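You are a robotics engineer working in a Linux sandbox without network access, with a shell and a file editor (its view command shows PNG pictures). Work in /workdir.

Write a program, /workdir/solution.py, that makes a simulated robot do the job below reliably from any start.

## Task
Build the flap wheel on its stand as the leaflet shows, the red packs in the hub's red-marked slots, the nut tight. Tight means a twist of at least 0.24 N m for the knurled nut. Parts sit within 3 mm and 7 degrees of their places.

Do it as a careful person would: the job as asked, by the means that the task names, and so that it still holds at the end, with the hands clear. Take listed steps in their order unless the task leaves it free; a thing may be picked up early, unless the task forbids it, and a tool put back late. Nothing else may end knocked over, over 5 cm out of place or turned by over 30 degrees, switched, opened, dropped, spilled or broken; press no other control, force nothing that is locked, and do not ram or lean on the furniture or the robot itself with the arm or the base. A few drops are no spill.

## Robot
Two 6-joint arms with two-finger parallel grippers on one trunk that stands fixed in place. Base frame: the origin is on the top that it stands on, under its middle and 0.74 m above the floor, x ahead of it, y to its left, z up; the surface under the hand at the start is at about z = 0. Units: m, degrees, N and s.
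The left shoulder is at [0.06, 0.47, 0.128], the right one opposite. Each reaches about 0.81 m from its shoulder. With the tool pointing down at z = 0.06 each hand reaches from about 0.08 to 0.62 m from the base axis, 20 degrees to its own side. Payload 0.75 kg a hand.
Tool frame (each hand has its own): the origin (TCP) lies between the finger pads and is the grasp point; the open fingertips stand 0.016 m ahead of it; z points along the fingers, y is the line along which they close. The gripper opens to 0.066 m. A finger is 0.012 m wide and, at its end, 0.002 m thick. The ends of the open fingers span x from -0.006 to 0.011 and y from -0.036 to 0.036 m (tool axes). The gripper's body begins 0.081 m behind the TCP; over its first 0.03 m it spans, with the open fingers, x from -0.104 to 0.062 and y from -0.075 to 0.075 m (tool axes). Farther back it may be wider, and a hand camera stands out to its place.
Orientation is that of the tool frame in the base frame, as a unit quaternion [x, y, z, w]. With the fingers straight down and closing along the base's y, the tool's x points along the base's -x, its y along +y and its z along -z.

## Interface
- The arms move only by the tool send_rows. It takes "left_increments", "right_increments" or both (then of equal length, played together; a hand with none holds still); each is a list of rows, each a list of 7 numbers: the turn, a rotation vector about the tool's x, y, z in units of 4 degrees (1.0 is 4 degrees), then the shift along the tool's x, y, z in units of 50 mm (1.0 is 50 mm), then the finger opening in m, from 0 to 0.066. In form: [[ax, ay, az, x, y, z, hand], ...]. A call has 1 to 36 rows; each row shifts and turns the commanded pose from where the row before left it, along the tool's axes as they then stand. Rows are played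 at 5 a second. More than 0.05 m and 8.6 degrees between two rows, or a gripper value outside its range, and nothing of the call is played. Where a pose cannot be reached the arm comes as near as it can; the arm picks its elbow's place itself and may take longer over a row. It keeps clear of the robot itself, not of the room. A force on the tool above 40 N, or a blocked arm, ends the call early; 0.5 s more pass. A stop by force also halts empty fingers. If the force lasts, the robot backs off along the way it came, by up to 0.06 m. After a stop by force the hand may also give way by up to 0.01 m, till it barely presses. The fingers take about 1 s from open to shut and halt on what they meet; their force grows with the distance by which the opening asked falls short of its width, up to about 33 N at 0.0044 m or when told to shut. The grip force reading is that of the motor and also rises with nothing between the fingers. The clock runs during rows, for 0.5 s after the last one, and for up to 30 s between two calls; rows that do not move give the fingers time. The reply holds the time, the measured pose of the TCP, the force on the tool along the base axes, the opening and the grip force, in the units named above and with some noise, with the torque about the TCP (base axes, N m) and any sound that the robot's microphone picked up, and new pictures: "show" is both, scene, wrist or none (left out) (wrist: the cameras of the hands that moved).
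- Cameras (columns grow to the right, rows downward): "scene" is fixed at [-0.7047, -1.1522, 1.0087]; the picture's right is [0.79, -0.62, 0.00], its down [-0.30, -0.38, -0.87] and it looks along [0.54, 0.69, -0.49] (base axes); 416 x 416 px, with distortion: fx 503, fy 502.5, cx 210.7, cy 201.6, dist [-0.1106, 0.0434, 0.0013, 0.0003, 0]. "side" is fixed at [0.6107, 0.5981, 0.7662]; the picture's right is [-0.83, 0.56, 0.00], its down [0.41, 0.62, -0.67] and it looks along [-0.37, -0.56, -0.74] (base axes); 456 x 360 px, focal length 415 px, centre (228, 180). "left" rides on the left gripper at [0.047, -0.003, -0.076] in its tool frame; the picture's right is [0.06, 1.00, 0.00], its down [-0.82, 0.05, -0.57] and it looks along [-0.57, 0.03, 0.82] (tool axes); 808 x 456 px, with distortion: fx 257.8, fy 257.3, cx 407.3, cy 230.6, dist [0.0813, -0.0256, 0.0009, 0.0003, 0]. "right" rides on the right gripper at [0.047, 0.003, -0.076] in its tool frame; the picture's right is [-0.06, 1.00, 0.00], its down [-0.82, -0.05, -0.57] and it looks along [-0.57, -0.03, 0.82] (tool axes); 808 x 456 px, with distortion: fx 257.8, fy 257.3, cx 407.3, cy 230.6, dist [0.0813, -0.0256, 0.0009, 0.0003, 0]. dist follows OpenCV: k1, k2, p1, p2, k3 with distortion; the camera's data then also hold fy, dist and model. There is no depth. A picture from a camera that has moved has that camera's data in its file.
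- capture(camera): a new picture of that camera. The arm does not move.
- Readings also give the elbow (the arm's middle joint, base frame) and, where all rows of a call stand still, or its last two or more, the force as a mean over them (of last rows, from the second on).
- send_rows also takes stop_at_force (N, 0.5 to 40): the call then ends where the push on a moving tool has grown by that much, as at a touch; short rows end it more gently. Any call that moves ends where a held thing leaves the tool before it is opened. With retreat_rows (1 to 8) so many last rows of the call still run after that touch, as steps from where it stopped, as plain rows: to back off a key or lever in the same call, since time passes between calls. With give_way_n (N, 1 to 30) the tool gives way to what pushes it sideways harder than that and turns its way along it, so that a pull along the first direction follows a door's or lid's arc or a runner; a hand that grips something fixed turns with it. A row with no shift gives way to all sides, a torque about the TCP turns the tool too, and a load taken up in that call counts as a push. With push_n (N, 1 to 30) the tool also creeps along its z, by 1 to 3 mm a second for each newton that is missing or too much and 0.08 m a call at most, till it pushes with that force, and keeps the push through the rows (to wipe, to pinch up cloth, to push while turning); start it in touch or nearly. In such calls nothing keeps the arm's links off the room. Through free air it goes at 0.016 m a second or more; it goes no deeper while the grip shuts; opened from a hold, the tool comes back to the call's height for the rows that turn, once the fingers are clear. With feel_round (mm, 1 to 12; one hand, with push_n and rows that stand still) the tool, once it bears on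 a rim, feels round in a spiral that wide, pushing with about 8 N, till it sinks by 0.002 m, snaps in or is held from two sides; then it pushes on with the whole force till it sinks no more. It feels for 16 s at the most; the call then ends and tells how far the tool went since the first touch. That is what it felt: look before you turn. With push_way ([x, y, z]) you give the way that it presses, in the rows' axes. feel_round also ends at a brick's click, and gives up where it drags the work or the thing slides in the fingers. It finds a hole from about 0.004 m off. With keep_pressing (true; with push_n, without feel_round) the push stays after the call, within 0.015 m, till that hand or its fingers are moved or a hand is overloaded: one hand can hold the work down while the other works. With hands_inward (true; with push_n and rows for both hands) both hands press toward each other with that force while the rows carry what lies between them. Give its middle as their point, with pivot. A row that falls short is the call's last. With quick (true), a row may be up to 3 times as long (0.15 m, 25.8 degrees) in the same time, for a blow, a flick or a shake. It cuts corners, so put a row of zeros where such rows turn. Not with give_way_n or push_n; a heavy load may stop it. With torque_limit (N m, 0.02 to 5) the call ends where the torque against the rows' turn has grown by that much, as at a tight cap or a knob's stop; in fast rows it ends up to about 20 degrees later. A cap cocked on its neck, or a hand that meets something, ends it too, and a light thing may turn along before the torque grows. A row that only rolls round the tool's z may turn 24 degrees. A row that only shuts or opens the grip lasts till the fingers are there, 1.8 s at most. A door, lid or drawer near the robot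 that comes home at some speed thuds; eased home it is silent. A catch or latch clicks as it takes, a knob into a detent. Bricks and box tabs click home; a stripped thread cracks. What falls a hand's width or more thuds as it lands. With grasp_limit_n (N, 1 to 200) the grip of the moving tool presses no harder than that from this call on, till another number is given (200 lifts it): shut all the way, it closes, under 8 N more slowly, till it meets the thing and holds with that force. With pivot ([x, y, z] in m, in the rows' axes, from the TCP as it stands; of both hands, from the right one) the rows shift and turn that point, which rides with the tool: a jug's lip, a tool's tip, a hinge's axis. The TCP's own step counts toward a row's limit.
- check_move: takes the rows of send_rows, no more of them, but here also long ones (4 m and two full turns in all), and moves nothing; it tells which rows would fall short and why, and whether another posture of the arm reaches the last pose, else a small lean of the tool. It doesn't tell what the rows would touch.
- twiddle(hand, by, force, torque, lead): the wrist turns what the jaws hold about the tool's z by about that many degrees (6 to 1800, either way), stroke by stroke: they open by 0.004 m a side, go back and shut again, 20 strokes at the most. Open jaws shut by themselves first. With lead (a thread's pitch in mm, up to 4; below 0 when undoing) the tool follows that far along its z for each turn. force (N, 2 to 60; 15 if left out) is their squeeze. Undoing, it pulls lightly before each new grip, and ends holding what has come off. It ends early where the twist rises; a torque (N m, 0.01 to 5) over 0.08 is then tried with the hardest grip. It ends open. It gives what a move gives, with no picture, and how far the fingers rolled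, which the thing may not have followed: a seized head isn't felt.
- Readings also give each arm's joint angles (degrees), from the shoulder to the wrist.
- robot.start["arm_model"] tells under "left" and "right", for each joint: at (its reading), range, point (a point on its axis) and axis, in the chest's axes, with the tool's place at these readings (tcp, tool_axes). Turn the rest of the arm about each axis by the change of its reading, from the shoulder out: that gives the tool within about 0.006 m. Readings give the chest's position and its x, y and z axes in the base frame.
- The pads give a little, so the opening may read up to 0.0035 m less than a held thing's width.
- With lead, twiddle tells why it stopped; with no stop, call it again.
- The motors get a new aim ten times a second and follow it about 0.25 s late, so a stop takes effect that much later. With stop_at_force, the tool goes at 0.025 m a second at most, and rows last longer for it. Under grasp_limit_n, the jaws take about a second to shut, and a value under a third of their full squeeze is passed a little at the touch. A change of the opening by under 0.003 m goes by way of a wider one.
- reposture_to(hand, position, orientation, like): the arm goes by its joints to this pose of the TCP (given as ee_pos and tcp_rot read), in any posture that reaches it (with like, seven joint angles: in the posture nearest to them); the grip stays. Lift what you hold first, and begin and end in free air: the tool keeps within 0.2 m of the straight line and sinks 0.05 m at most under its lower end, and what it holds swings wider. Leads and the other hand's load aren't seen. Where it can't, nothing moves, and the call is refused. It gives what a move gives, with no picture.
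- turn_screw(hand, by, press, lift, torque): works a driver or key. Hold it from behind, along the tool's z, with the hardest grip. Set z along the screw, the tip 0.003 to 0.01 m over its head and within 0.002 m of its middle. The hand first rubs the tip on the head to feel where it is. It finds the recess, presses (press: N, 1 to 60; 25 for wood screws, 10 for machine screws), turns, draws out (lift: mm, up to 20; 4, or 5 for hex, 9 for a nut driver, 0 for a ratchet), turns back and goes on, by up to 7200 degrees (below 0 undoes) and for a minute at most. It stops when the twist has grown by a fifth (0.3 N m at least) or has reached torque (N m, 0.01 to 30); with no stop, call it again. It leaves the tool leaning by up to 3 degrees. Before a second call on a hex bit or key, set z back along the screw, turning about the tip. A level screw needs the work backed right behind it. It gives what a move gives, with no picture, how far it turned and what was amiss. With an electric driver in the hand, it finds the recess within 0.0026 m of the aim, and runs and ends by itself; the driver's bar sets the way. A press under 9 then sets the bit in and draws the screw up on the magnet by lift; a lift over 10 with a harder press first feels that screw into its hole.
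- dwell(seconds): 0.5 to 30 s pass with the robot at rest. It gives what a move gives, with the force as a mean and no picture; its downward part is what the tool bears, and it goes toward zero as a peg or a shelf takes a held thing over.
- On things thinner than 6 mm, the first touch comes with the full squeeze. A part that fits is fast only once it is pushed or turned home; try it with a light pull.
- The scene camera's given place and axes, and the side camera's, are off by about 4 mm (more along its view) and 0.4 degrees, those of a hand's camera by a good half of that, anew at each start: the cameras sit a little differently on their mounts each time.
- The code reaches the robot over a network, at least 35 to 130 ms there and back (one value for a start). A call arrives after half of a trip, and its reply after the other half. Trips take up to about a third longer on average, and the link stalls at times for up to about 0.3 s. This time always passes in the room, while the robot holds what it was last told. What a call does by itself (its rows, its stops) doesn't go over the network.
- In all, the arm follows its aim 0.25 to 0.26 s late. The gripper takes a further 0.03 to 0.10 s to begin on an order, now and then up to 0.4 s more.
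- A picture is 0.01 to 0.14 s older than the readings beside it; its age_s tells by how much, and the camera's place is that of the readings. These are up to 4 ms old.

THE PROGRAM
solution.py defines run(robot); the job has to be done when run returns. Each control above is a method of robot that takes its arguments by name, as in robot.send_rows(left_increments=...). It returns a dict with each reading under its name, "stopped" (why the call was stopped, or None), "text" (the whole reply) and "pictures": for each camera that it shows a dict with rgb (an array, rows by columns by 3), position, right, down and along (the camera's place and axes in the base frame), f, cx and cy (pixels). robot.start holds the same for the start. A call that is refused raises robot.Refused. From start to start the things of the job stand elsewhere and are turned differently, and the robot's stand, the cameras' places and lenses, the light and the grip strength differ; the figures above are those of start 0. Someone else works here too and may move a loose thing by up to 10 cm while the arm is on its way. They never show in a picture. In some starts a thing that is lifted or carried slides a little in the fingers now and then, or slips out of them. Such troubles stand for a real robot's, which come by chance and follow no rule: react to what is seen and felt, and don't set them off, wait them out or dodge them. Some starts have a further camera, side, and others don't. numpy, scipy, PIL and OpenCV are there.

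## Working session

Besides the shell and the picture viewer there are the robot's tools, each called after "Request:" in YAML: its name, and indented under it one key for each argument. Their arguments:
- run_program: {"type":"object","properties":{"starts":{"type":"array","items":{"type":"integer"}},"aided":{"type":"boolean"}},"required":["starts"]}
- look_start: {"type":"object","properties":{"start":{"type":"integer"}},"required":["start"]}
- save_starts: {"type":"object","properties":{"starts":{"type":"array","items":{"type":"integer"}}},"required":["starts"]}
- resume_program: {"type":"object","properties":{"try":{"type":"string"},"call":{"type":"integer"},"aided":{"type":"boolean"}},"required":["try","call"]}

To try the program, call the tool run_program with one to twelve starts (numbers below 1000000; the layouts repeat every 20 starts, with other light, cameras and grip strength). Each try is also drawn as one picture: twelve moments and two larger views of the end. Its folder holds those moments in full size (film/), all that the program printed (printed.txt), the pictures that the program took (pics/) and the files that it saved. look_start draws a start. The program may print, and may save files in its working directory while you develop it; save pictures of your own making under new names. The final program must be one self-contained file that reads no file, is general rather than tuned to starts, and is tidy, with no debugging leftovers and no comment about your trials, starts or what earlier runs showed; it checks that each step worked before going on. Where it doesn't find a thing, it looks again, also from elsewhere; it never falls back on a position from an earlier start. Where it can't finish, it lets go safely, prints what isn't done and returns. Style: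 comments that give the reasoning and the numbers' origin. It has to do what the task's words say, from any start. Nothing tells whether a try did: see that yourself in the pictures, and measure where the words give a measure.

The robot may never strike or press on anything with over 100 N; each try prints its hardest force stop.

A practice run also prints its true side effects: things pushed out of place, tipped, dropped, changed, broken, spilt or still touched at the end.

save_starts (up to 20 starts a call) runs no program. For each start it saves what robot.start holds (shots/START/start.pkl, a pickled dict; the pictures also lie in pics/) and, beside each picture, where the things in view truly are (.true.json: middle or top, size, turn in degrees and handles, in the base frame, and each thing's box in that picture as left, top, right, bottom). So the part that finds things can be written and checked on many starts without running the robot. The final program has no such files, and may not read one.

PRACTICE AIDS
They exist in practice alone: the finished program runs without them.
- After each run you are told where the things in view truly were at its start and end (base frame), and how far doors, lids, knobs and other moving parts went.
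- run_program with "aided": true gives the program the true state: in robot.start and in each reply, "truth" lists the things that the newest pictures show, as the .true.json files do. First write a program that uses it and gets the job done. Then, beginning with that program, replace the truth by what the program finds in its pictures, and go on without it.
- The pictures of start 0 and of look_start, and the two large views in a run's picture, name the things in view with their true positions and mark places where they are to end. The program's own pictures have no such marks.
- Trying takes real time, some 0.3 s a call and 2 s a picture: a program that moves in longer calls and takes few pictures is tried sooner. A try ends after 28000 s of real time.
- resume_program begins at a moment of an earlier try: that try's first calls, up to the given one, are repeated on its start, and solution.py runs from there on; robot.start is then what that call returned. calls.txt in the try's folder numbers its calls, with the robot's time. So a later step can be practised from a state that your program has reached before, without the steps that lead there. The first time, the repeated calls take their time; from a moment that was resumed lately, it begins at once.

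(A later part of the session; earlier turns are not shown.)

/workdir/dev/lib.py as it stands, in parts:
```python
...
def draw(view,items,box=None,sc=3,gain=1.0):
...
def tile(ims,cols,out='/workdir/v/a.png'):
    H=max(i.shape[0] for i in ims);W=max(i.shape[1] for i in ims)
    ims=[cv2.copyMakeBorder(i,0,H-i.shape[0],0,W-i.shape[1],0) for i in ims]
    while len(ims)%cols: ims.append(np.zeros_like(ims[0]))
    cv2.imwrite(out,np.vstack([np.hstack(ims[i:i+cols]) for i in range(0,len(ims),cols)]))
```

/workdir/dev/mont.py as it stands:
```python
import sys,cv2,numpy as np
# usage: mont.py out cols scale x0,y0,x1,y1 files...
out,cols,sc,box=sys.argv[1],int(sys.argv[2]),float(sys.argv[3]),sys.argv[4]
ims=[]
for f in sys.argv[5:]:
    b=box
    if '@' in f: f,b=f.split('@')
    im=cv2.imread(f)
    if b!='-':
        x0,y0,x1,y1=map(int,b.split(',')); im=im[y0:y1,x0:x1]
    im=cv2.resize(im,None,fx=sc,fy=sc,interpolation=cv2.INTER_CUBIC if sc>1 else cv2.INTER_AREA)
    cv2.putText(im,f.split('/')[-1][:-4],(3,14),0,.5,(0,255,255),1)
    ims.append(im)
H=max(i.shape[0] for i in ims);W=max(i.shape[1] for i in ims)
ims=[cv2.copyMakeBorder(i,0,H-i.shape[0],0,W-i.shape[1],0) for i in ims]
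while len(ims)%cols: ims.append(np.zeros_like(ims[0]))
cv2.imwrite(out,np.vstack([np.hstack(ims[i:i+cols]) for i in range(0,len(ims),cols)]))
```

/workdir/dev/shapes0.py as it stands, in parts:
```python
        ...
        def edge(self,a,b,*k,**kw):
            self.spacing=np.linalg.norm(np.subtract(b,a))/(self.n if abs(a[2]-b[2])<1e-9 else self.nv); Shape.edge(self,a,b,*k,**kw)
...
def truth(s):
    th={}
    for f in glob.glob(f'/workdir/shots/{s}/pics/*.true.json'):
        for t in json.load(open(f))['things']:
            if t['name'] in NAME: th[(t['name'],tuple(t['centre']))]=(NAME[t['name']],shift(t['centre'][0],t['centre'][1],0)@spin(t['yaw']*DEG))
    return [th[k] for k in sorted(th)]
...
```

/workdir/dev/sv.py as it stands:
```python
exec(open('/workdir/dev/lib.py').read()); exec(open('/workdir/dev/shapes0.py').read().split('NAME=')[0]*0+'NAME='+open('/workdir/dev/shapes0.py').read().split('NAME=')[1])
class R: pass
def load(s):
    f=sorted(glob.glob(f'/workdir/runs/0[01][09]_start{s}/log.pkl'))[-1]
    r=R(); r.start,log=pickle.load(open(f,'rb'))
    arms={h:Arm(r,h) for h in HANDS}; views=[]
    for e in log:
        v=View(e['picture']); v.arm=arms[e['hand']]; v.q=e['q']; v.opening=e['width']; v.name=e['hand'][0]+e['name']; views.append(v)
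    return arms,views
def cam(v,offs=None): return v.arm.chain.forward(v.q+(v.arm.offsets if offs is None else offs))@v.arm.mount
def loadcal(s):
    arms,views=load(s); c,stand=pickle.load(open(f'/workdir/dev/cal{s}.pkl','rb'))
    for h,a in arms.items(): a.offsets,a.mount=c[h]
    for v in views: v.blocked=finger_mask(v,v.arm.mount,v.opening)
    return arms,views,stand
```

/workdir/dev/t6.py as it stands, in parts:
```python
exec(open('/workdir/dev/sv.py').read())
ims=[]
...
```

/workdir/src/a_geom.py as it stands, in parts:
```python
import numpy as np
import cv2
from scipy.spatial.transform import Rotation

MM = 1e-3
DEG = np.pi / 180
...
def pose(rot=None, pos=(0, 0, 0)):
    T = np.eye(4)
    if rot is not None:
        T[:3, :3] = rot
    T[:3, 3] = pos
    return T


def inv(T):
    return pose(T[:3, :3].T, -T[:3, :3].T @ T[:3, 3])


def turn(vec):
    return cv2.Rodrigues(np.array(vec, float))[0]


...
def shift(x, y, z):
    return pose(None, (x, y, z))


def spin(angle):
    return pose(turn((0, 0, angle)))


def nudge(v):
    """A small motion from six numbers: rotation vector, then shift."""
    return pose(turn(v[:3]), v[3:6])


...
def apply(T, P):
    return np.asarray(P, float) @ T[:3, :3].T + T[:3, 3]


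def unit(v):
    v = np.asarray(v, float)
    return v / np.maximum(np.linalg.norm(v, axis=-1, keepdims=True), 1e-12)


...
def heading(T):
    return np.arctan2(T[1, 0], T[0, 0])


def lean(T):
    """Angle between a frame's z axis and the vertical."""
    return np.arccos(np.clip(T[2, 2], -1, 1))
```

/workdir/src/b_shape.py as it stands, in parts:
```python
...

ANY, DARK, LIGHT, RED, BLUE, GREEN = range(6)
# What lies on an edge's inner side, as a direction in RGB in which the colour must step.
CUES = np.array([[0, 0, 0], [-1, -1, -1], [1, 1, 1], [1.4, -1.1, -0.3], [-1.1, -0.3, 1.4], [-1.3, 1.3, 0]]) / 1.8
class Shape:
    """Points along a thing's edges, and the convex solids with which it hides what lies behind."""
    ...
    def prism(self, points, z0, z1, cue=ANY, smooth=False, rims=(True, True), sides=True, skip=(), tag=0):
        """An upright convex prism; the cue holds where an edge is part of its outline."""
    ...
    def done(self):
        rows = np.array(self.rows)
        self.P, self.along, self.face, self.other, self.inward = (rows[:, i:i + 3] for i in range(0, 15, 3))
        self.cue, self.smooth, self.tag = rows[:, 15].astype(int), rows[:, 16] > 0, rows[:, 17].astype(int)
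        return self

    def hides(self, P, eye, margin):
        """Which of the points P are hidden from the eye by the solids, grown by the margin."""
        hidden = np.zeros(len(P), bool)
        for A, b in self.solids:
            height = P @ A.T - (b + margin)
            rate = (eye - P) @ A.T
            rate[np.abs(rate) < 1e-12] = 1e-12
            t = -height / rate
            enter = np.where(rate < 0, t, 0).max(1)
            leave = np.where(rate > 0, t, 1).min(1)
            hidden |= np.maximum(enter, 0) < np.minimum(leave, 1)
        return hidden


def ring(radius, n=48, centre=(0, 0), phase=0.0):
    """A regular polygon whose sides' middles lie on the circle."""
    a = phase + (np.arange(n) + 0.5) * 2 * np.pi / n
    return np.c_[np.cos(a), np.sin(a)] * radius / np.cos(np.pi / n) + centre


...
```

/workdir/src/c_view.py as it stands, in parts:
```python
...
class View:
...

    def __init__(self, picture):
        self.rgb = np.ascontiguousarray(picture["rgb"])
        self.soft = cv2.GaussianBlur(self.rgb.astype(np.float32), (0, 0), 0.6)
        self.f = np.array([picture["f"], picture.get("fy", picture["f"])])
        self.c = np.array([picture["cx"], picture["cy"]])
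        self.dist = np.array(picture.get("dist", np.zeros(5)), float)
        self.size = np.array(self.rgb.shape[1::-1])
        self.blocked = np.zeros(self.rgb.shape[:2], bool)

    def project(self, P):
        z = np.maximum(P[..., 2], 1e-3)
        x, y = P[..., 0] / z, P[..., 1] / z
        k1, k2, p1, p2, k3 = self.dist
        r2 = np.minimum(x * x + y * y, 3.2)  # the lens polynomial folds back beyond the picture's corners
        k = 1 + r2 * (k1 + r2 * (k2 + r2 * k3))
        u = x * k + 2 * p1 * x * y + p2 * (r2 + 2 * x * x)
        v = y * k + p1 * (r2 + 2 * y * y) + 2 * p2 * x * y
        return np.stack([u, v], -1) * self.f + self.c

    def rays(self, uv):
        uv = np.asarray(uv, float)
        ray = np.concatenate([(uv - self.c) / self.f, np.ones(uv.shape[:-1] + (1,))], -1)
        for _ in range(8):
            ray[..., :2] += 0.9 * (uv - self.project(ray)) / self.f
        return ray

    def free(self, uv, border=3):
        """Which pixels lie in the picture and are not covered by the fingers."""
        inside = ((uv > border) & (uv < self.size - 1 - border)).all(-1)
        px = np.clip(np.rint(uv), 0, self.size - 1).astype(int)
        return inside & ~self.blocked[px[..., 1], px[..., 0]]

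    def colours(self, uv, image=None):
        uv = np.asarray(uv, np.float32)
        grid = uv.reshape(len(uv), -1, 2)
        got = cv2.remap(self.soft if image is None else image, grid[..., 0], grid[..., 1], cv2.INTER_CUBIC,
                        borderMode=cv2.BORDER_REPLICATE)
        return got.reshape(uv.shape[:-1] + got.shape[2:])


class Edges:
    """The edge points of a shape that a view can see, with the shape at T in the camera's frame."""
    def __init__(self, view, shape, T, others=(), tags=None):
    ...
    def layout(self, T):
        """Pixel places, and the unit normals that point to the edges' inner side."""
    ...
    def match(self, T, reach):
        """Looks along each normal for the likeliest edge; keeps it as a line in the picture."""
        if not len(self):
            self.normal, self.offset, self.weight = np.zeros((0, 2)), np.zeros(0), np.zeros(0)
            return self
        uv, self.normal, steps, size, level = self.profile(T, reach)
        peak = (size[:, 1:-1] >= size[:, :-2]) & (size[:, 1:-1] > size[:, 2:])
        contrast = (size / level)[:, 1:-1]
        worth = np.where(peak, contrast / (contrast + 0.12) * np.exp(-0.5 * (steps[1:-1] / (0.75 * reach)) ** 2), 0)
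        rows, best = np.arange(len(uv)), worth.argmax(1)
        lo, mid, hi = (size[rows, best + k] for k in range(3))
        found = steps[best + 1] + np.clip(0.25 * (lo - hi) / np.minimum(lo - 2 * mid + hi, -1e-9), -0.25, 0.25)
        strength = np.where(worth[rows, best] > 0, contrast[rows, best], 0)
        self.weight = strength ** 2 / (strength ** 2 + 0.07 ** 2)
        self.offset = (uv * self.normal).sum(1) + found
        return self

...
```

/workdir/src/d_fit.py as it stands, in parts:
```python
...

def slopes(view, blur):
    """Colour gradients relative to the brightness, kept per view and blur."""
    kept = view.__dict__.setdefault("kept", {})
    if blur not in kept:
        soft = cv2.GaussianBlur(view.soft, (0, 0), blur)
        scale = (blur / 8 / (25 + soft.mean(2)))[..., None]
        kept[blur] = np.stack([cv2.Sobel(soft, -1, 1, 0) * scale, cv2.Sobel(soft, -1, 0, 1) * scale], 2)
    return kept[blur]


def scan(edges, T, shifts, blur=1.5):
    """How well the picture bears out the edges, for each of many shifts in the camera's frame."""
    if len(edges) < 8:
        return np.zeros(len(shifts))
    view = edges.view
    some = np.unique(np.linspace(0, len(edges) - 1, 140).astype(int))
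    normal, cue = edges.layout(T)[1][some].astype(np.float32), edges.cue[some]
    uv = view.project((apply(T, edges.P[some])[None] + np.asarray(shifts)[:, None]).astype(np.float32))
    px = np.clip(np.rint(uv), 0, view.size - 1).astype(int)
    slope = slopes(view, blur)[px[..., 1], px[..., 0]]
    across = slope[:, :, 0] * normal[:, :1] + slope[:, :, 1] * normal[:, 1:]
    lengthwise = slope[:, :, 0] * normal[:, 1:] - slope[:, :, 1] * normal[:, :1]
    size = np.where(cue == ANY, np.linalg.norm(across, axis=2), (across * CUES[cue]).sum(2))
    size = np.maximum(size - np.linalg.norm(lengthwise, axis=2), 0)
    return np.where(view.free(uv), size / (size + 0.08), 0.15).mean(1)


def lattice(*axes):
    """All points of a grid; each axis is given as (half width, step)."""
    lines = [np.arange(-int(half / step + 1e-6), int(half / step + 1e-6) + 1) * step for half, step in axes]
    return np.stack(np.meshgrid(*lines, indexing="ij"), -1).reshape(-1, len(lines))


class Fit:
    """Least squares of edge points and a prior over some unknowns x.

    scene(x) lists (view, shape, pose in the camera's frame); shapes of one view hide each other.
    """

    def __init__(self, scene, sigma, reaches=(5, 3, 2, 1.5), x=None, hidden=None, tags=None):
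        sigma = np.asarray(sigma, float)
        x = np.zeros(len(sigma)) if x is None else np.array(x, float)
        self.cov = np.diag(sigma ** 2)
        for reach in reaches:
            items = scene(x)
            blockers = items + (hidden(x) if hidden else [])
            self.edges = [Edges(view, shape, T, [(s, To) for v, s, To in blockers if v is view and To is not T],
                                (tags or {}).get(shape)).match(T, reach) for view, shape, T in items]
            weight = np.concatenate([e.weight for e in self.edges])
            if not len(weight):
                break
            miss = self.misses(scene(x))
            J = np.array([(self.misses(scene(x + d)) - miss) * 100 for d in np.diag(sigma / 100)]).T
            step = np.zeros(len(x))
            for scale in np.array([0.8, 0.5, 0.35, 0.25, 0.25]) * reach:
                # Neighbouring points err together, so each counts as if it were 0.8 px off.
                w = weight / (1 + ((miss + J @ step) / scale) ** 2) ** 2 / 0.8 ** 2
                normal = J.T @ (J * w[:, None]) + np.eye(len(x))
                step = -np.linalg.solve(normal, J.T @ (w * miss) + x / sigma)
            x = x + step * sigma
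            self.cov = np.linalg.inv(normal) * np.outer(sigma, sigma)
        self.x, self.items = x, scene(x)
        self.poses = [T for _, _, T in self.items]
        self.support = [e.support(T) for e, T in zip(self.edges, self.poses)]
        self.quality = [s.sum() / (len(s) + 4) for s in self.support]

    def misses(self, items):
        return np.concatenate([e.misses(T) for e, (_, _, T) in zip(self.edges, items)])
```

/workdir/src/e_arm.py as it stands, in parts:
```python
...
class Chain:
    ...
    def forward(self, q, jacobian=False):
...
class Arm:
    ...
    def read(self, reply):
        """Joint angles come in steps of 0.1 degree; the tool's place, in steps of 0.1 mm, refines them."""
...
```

View /workdir/v/a.png

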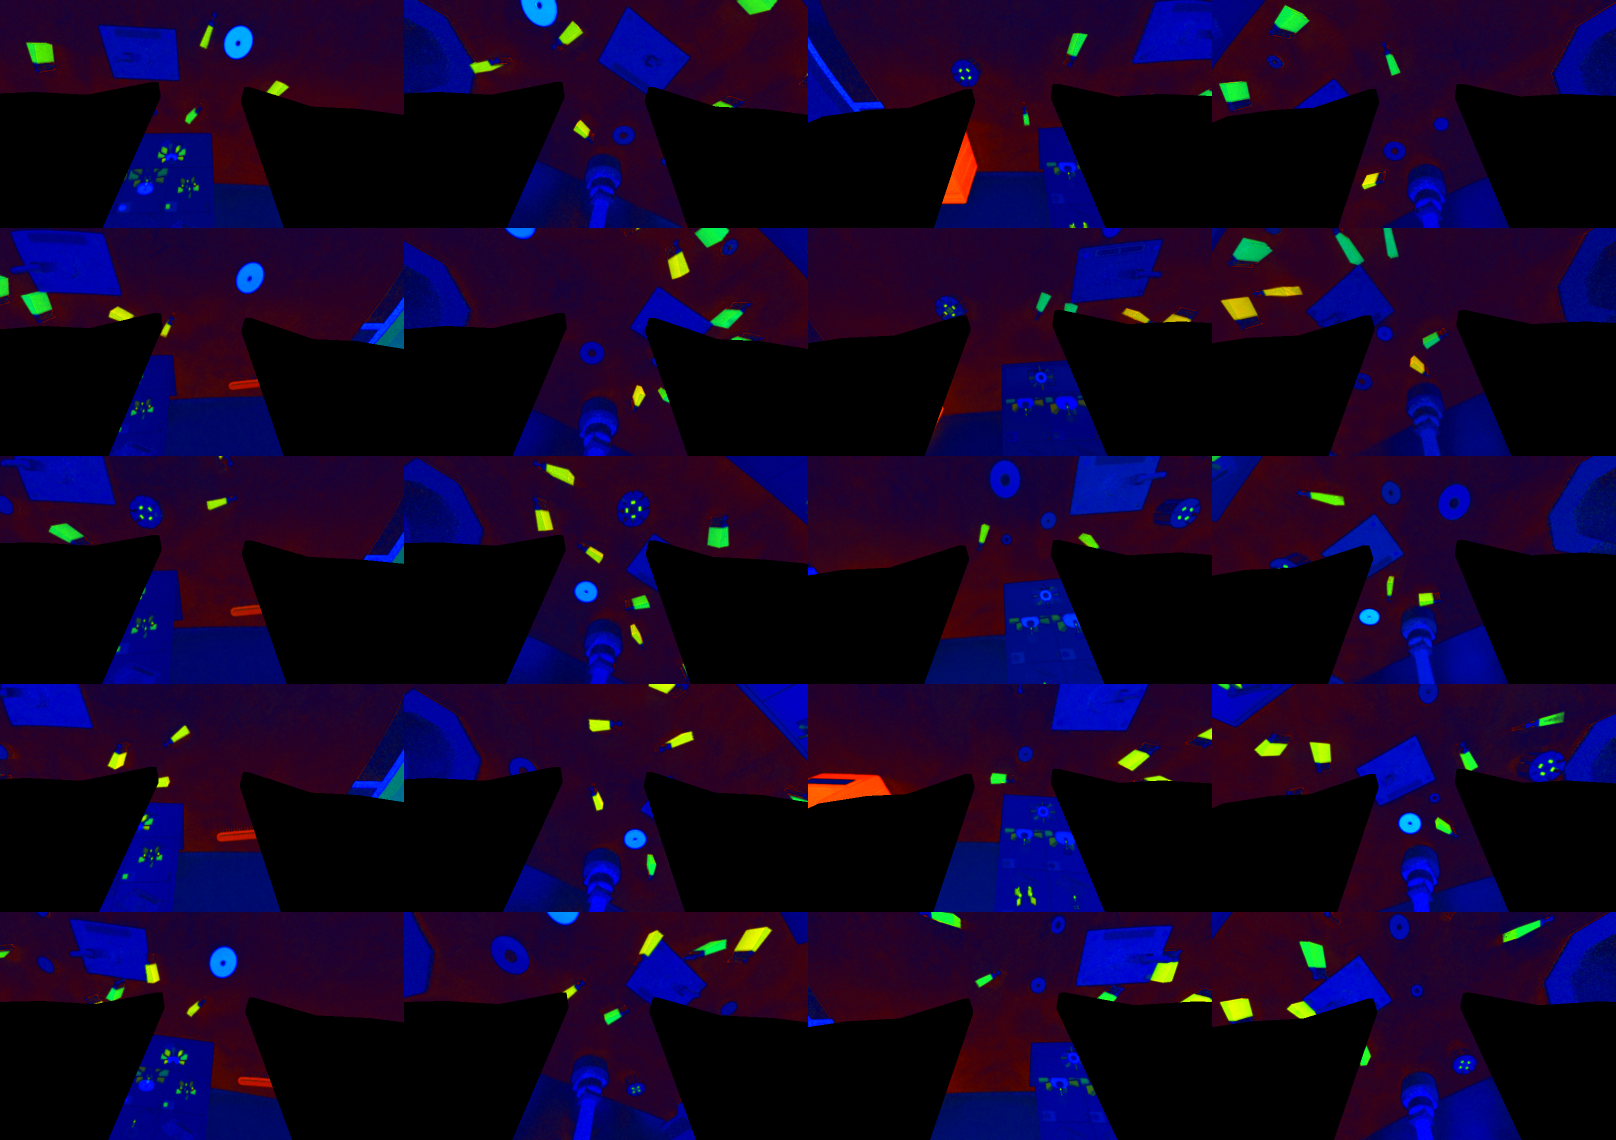

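```bash
cd /workdir; cat > dev/t7.py <<'EOF'
exec(open('/workdir/dev/sv.py').read())
# colour classes at truth
np.set_printoptions(formatter={'float':lambda x:'%5.2f'%x})
D={}
for s in range(10):
    arms,views,stand=loadcal(s)
    for v in views:
        g=lattice((0.2,.008),(0.3,.008))+(0.27,0); P=apply(inv(cam(v)),np.c_[g,np.zeros(len(g))]); uv=v.project(P); ok=v.free(uv)&(P[:,2]>0)
        if ok.sum()<300: continue
        ch=lambda c:(lambda L:np.stack([L[...,0]-L[...,1],L[...,2]-L[...,1],L[...,1]],-1))(np.log(np.maximum(c,0)+10))
        t=np.median(ch(v.colours(uv[ok])),0)
        for k,T in truth(s)+[('stand',stand)]:
            p=dict(red=(12,0,33),green=(12,0,33),flange=(20,0,8),cover=(17,0,8),spacer=(8.5,0,8),nut=(10,0,17),hub=(17,7,36),stand=(20,40,10))[k]
            P=apply(inv(cam(v))@T,np.array([p])*MM); uv=v.project(P)
            if v.free(uv)[0] and P[0,2]>0: D.setdefault(k,[]).append(ch(v.colours(uv))[0,]-t)
for k,d in D.items(): print(k,len(d),*[np.percentile(np.array(d)[:,i],[5,20,50,80,95]) for i in range(3)])
EOF
python3 dev/t7.py
cat > dev/t8.py <<'EOF'
exec(open('/workdir/dev/sv.py').read())
ims=[]
def leaf(w=0.21,front=-0.0965,top=0.04,h=0.265):
    s=Shape(8*MM); n=unit([-h,0,top-front])
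    c=[(front,w,0),(front,-w,0),(top,-w,h),(top,w,h)]
    mid=np.mean(c,0)
    for a,b in zip(c,np.roll(c,-1,0)): s.edge(a,b,n,n,mid-(np.add(a,b))/2,LIGHT)
    return s.done()
for s,(x,y,yaw) in ((9,(0.606,0.058,-87)),(4,(0.551,-0.028,-87)),(3,(0.579,-0.11,-82))):
    arms,views,stand=loadcal(s); W=shift(x,y,0)@spin((yaw+90)*DEG)
    vs=[v for v in views]
    cache={}
    class L: pass
    f=None; p=np.array([.21,-.0965,.04,.265])
    from scipy.optimize import least_squares
    for reach in (14,9,5,3):
        E=[(v,Edges(v,leaf(*p),inv(cam(v))@W).match(inv(cam(v))@W,reach)) for v in vs]; E=[(v,e) for v,e in E if len(e)]
        base=leaf(*p); c0=p.copy()
        def res(z):
            out=[]
            for v,e in E:
                t=e.P[:,2]/c0[3]; P=np.c_[z[1]+t*(z[2]-z[1]),e.P[:,1]*z[0]/c0[0],t*z[3]]
                out.append(((v.project(apply(inv(cam(v))@W@nudge([0,0,z[4],0,z[5],0]),P))*e.normal).sum(1)-e.offset)*e.weight)
            return np.concatenate(out)
        r=least_squares(res,np.r_[p,0,0],loss='cauchy',f_scale=reach/3); p=r.x[:4]; W=W@nudge([0,0,r.x[4],0,r.x[5],0])
    print(s,p,W[:2,3],heading(W)/DEG)
    m=Shape(4*MM); m.prism(ring(.04),0,.04,smooth=True); m.done()
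    for nm in ('lC','rC','lD','lE'):
        v=[v for v in views if v.name==nm][0]
        ims.append(cv2.resize(draw(v,[(e,inv(cam(v))@W) for u,e in E if u is v]+[(Edges(v,m,inv(cam(v))),inv(cam(v)))],None,1),None,fx=.5,fy=.5,interpolation=cv2.INTER_AREA))
tile(ims,4)
EOF
python3 dev/t8.py
```

```text
spacer 69 [-0.06 -0.06 -0.04 -0.01  0.01] [ 0.00  0.05  0.15  0.17  0.18] [-1.22 -1.10 -0.88 -0.62 -0.12]
cover 55 [-0.76 -0.75 -0.72 -0.64 -0.43] [ 0.73  0.79  0.84  0.85  0.87] [-0.90 -0.86 -0.69 -0.45 -0.18]
green 250 [-0.60 -0.58 -0.55 -0.52 -0.15] [-0.24 -0.20 -0.18 -0.17 -0.06] [-0.74 -0.56 -0.48 -0.40 -0.28]
red 245 [ 0.16  0.54  0.60  0.63  0.67] [-0.01  0.01  0.05  0.06  0.07] [-1.12 -0.95 -0.87 -0.78 -0.49]
hub 47 [-0.11 -0.08 -0.07 -0.04 -0.02] [ 0.06  0.14  0.17  0.18  0.21] [-1.03 -0.76 -0.22  0.15  0.24]
stand 88 [-0.10 -0.10 -0.09 -0.09 -0.08] [ 0.16  0.18  0.19  0.20  0.21] [-0.78 -0.69 -0.59 -0.52 -0.40]
nut 71 [-0.16 -0.09 -0.07 -0.03 -0.00] [-0.01  0.05  0.14  0.19  0.22] [-0.30 -0.17 -0.02  0.28  0.40]
flange 54 [-0.10 -0.09 -0.08 -0.08 -0.05] [ 0.12  0.15  0.17  0.19  0.24] [-0.28 -0.12  0.13  0.33  0.40]
9 [ 0.2111 -0.0881  0.046   0.2666] [0.6062 0.0536] 2.8780154550183656
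4 [ 0.2106 -0.0983  0.0479  0.2669] [ 0.5509 -0.0263] 3.3855965520258424
3 [ 0.2114 -0.0837  0.0622  0.2638] [ 0.5793 -0.1122] 8.495806361582764
```

View /workdir/v/a.png

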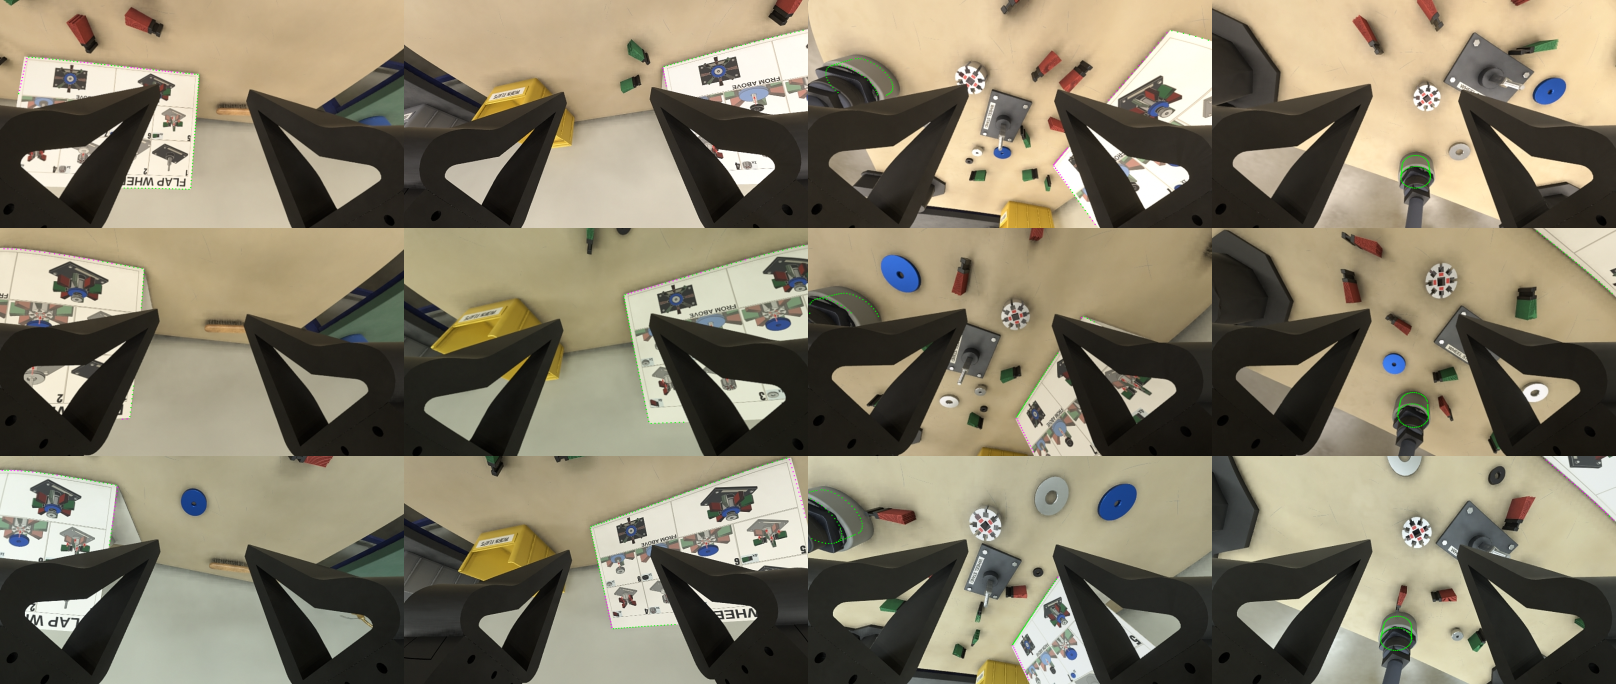

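```bash
cd /workdir; cat > /tmp/p.py <<'EOF'
s=open('src/d_fit.py').read()
old=s[s.index("def slopes("):s.index("def lattice(")]
new='''def scan(edges, T, shifts, blur=1.5):
    """How well the picture bears out the edges, for each of many shifts in the camera's frame."""
    if len(edges) < 8:
        return np.zeros(len(shifts))
    view = edges.view
    some = np.unique(np.linspace(0, len(edges) - 1, 120).astype(int))
    normal, cue = edges.layout(T)[1][some].astype(np.float32), edges.cue[some]
    uv = view.project((apply(T, edges.P[some])[None] + np.asarray(shifts)[:, None]).astype(np.float32))
    px = np.clip(np.rint(uv), 0, view.size - 1).astype(int)
    low, high = np.maximum(px.min((0, 1)) - 8, 0), px.max((0, 1)) + 9
    soft = cv2.GaussianBlur(view.soft[low[1]:high[1], low[0]:high[0]], (0, 0), blur)
    scale = (blur / 8 / (25 + soft.mean(2)))[..., None]
    du, dv = ((cv2.Sobel(soft, -1, *d) * scale)[px[..., 1] - low[1], px[..., 0] - low[0]] for d in ((1, 0), (0, 1)))
    across, lengthwise = du * normal[:, :1] + dv * normal[:, 1:], du * normal[:, 1:] - dv * normal[:, :1]
    size = np.where(cue == ANY, np.linalg.norm(across, axis=2), (across * CUES[cue]).sum(2))
    size = np.maximum(size - np.linalg.norm(lengthwise, axis=2), 0)
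    return np.where(view.free(uv), size / (size + 0.08), 0.15).mean(1)


def seek(views, shape, T, turns, shifts, blur=1.5, keep=1):
    """The likeliest poses near T: turned about its own axes, shifted along the base's."""
    found = []
    for vec in turns:
        there, score = T @ pose(turn(vec)), 0
        for view in views:
            seen = view.back @ there
            score = score + scan(Edges(view, shape, seen), seen, shifts @ view.back[:3, :3].T, blur)
        found.append((score.max(), shift(*shifts[score.argmax()]) @ there))
    return [there for _, there in sorted(found, key=lambda pair: -pair[0])[:keep]]


'''
s=s.replace(old,new)
s=s.replace('''def lattice(*axes):
    """All points of a grid; each axis is given as (half width, step)."""
    lines = [np.arange(-int(half / step + 1e-6), int(half / step + 1e-6) + 1) * step for half, step in axes]
''','''def lattice(*axes):
    """All points of a grid; each axis is given as (half width, step), or as None if it stays at 0."""
    counts = [(int(axis[0] / axis[1] + 1e-6), axis[1]) if axis else (0, 0.0) for axis in axes]
    lines = [np.arange(-n, n + 1) * step for n, step in counts]
''')
s=s.replace('''        self.quality = [s.sum() / (len(s) + 4) for s in self.support]
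''','''        self.quality = [s.sum() / (len(s) + 4) for s in self.support]
        self.overall = sum(s.sum() for s in self.support) / (sum(map(len, self.support)) + 4)
''')
s+='''def fit_pose(views, shape, T, sigma, others=(), reaches=(4, 3, 2, 1.5)):
    """Fits one shape to some views. The result's T is its pose in the base frame."""
    free = np.flatnonzero(sigma)

    def place(x):
        return T @ nudge(np.bincount(free, x, 6))

    blockers = [(view, thing.shape, view.back @ thing.T) for view in views for thing in others]
    fit = Fit(lambda x: [(view, shape, view.back @ place(x)) for view in views], np.array(sigma)[free], reaches,
              hidden=lambda x: blockers)
    fit.T = place(fit.x)
    return fit


'''
open('src/d_fit.py','w').write(s)

s=open('src/c_view.py').read()
s=s.replace('''    def __init__(self, picture):
        self.rgb = np.ascontiguousarray(picture["rgb"])
        self.soft = cv2.GaussianBlur(self.rgb.astype(np.float32), (0, 0), 0.6)
''','''    def __init__(self, arm, picture):
        self.arm, self.q, self.opening = arm, arm.q, arm.width
        self.rgb = np.ascontiguousarray(picture["rgb"])
        self.soft = cv2.GaussianBlur(self.rgb.astype(np.float32), (0, 0), 0.6)
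''')
s=s.replace('''        self.blocked = np.zeros(self.rgb.shape[:2], bool)

''','''        self.blocked = np.zeros(self.rgb.shape[:2], bool)
        self.update()

    def update(self):
        """Takes over what is now known of the arm."""
        self.tool = self.arm.chain.forward(self.q + self.arm.offsets)
        self.back = inv(self.tool @ self.arm.mount)  # from the base frame to the camera's
        self.eye = inv(self.back)[:3, 3]

    def pixels(self, P):
        """Where points of the base frame show, and whether they do."""
        P = apply(self.back, P)
        uv = self.project(P)
        return uv, self.free(uv) & (P[..., 2] > 0.02)

    def tint(self):
        """Log ratios red to green and blue to green: they hold in light and shade."""
        level = np.log(self.soft + 10)
        return level[..., 0] - level[..., 1], level[..., 2] - level[..., 1]

    @cached_property
    def paint(self):
        """Each pixel's kind of colour. The limits lie halfway from the table's tint to the things'."""
        red, blue = (tint - table for tint, table in zip(self.tint(), self.arm.table_tint))
        return np.select([blue > 0.5, red < -0.3, blue < -0.5, red > 0.3, blue > 0.085],
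                         [BLUE, GREEN, YELLOW, RED, GREY], TABLE).astype(np.uint8)

    def shows(self, P, paints):
        """For points of the base frame: whether they show in one of these colours, and whether at all."""
        uv, seen = self.pixels(P)
        px = np.clip(np.rint(uv), 0, self.size - 1).astype(int)
        return np.isin(self.paint[px[..., 1], px[..., 0]], paints) & seen, seen

''')
open('src/c_view.py','w').write(s)

s=open('src/b_shape.py').read()
s=s.replace("ANY, DARK, LIGHT, RED, BLUE, GREEN = range(6)","ANY, DARK, LIGHT, RED, BLUE, GREEN, YELLOW, GREY, TABLE = range(9)")
s=s.replace('''    def hides(self''','''    def distance(self, P):
        """How far the nearest of the points P is from the solids; a little short of the truth at corners."""
        return min((P @ A.T - b).max(1).min() for A, b in self.solids)

    def hides(self''')
s=s.replace('''rows[:, 17].astype(int)
''','''rows[:, 17].astype(int)
        self.radius = np.linalg.norm(self.P[:, :2], axis=1).max()
        self.height = self.P[:, 2].max()
''')
open('src/b_shape.py','w').write(s)
s=open('src/a_geom.py').read()
s=s.replace('''import numpy as np
import cv2
''','''from functools import cached_property

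import cv2
import numpy as np
from scipy.optimize import least_squares
''')
s=s.replace('''def lean(T):''','''def level(T, z=0.0):
    """The upright pose at height z with the same place and heading."""
    return shift(T[0, 3], T[1, 3], z) @ spin(heading(T))


def apart(A, B):
    return np.linalg.norm(A[:2, 3] - B[:2, 3])


def lean(T):''')
open('src/a_geom.py','w').write(s)
s=open('src/c_view.py').read()
s=s.replace('''        level = np.log(self.soft + 10)
        return level[..., 0] - level[..., 1], level[..., 2] - level[..., 1]''','''        red, green, blue = np.log(self.soft + 10).transpose(2, 0, 1)
        return red - green, blue - green''')
s=s.replace("steps, size, level = self","steps, size, brightness = self").replace("(size / level)","(size / brightness)")
open('src/c_view.py','w').write(s)
EOF
python3 /tmp/p.py
cat > dev/t9.py <<'EOF'
import sys,cv2,numpy as np
EOF
python3 dev/mont.py v/a.png 3 1.6 - runs/009_start9/pics/009_left.png@300,240,520,456 runs/009_start9/pics/008_left.png@0,60,260,276 runs/009_start9/pics/000_side.png@200,100,456,360 runs/009_start9/pics/000_scene.png@60,30,260,300 runs/009_start3/pics/000_side.png@200,100,456,360 runs/009_start3/pics/000_scene.png@60,30,260,300
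```

```text
(no output)
```

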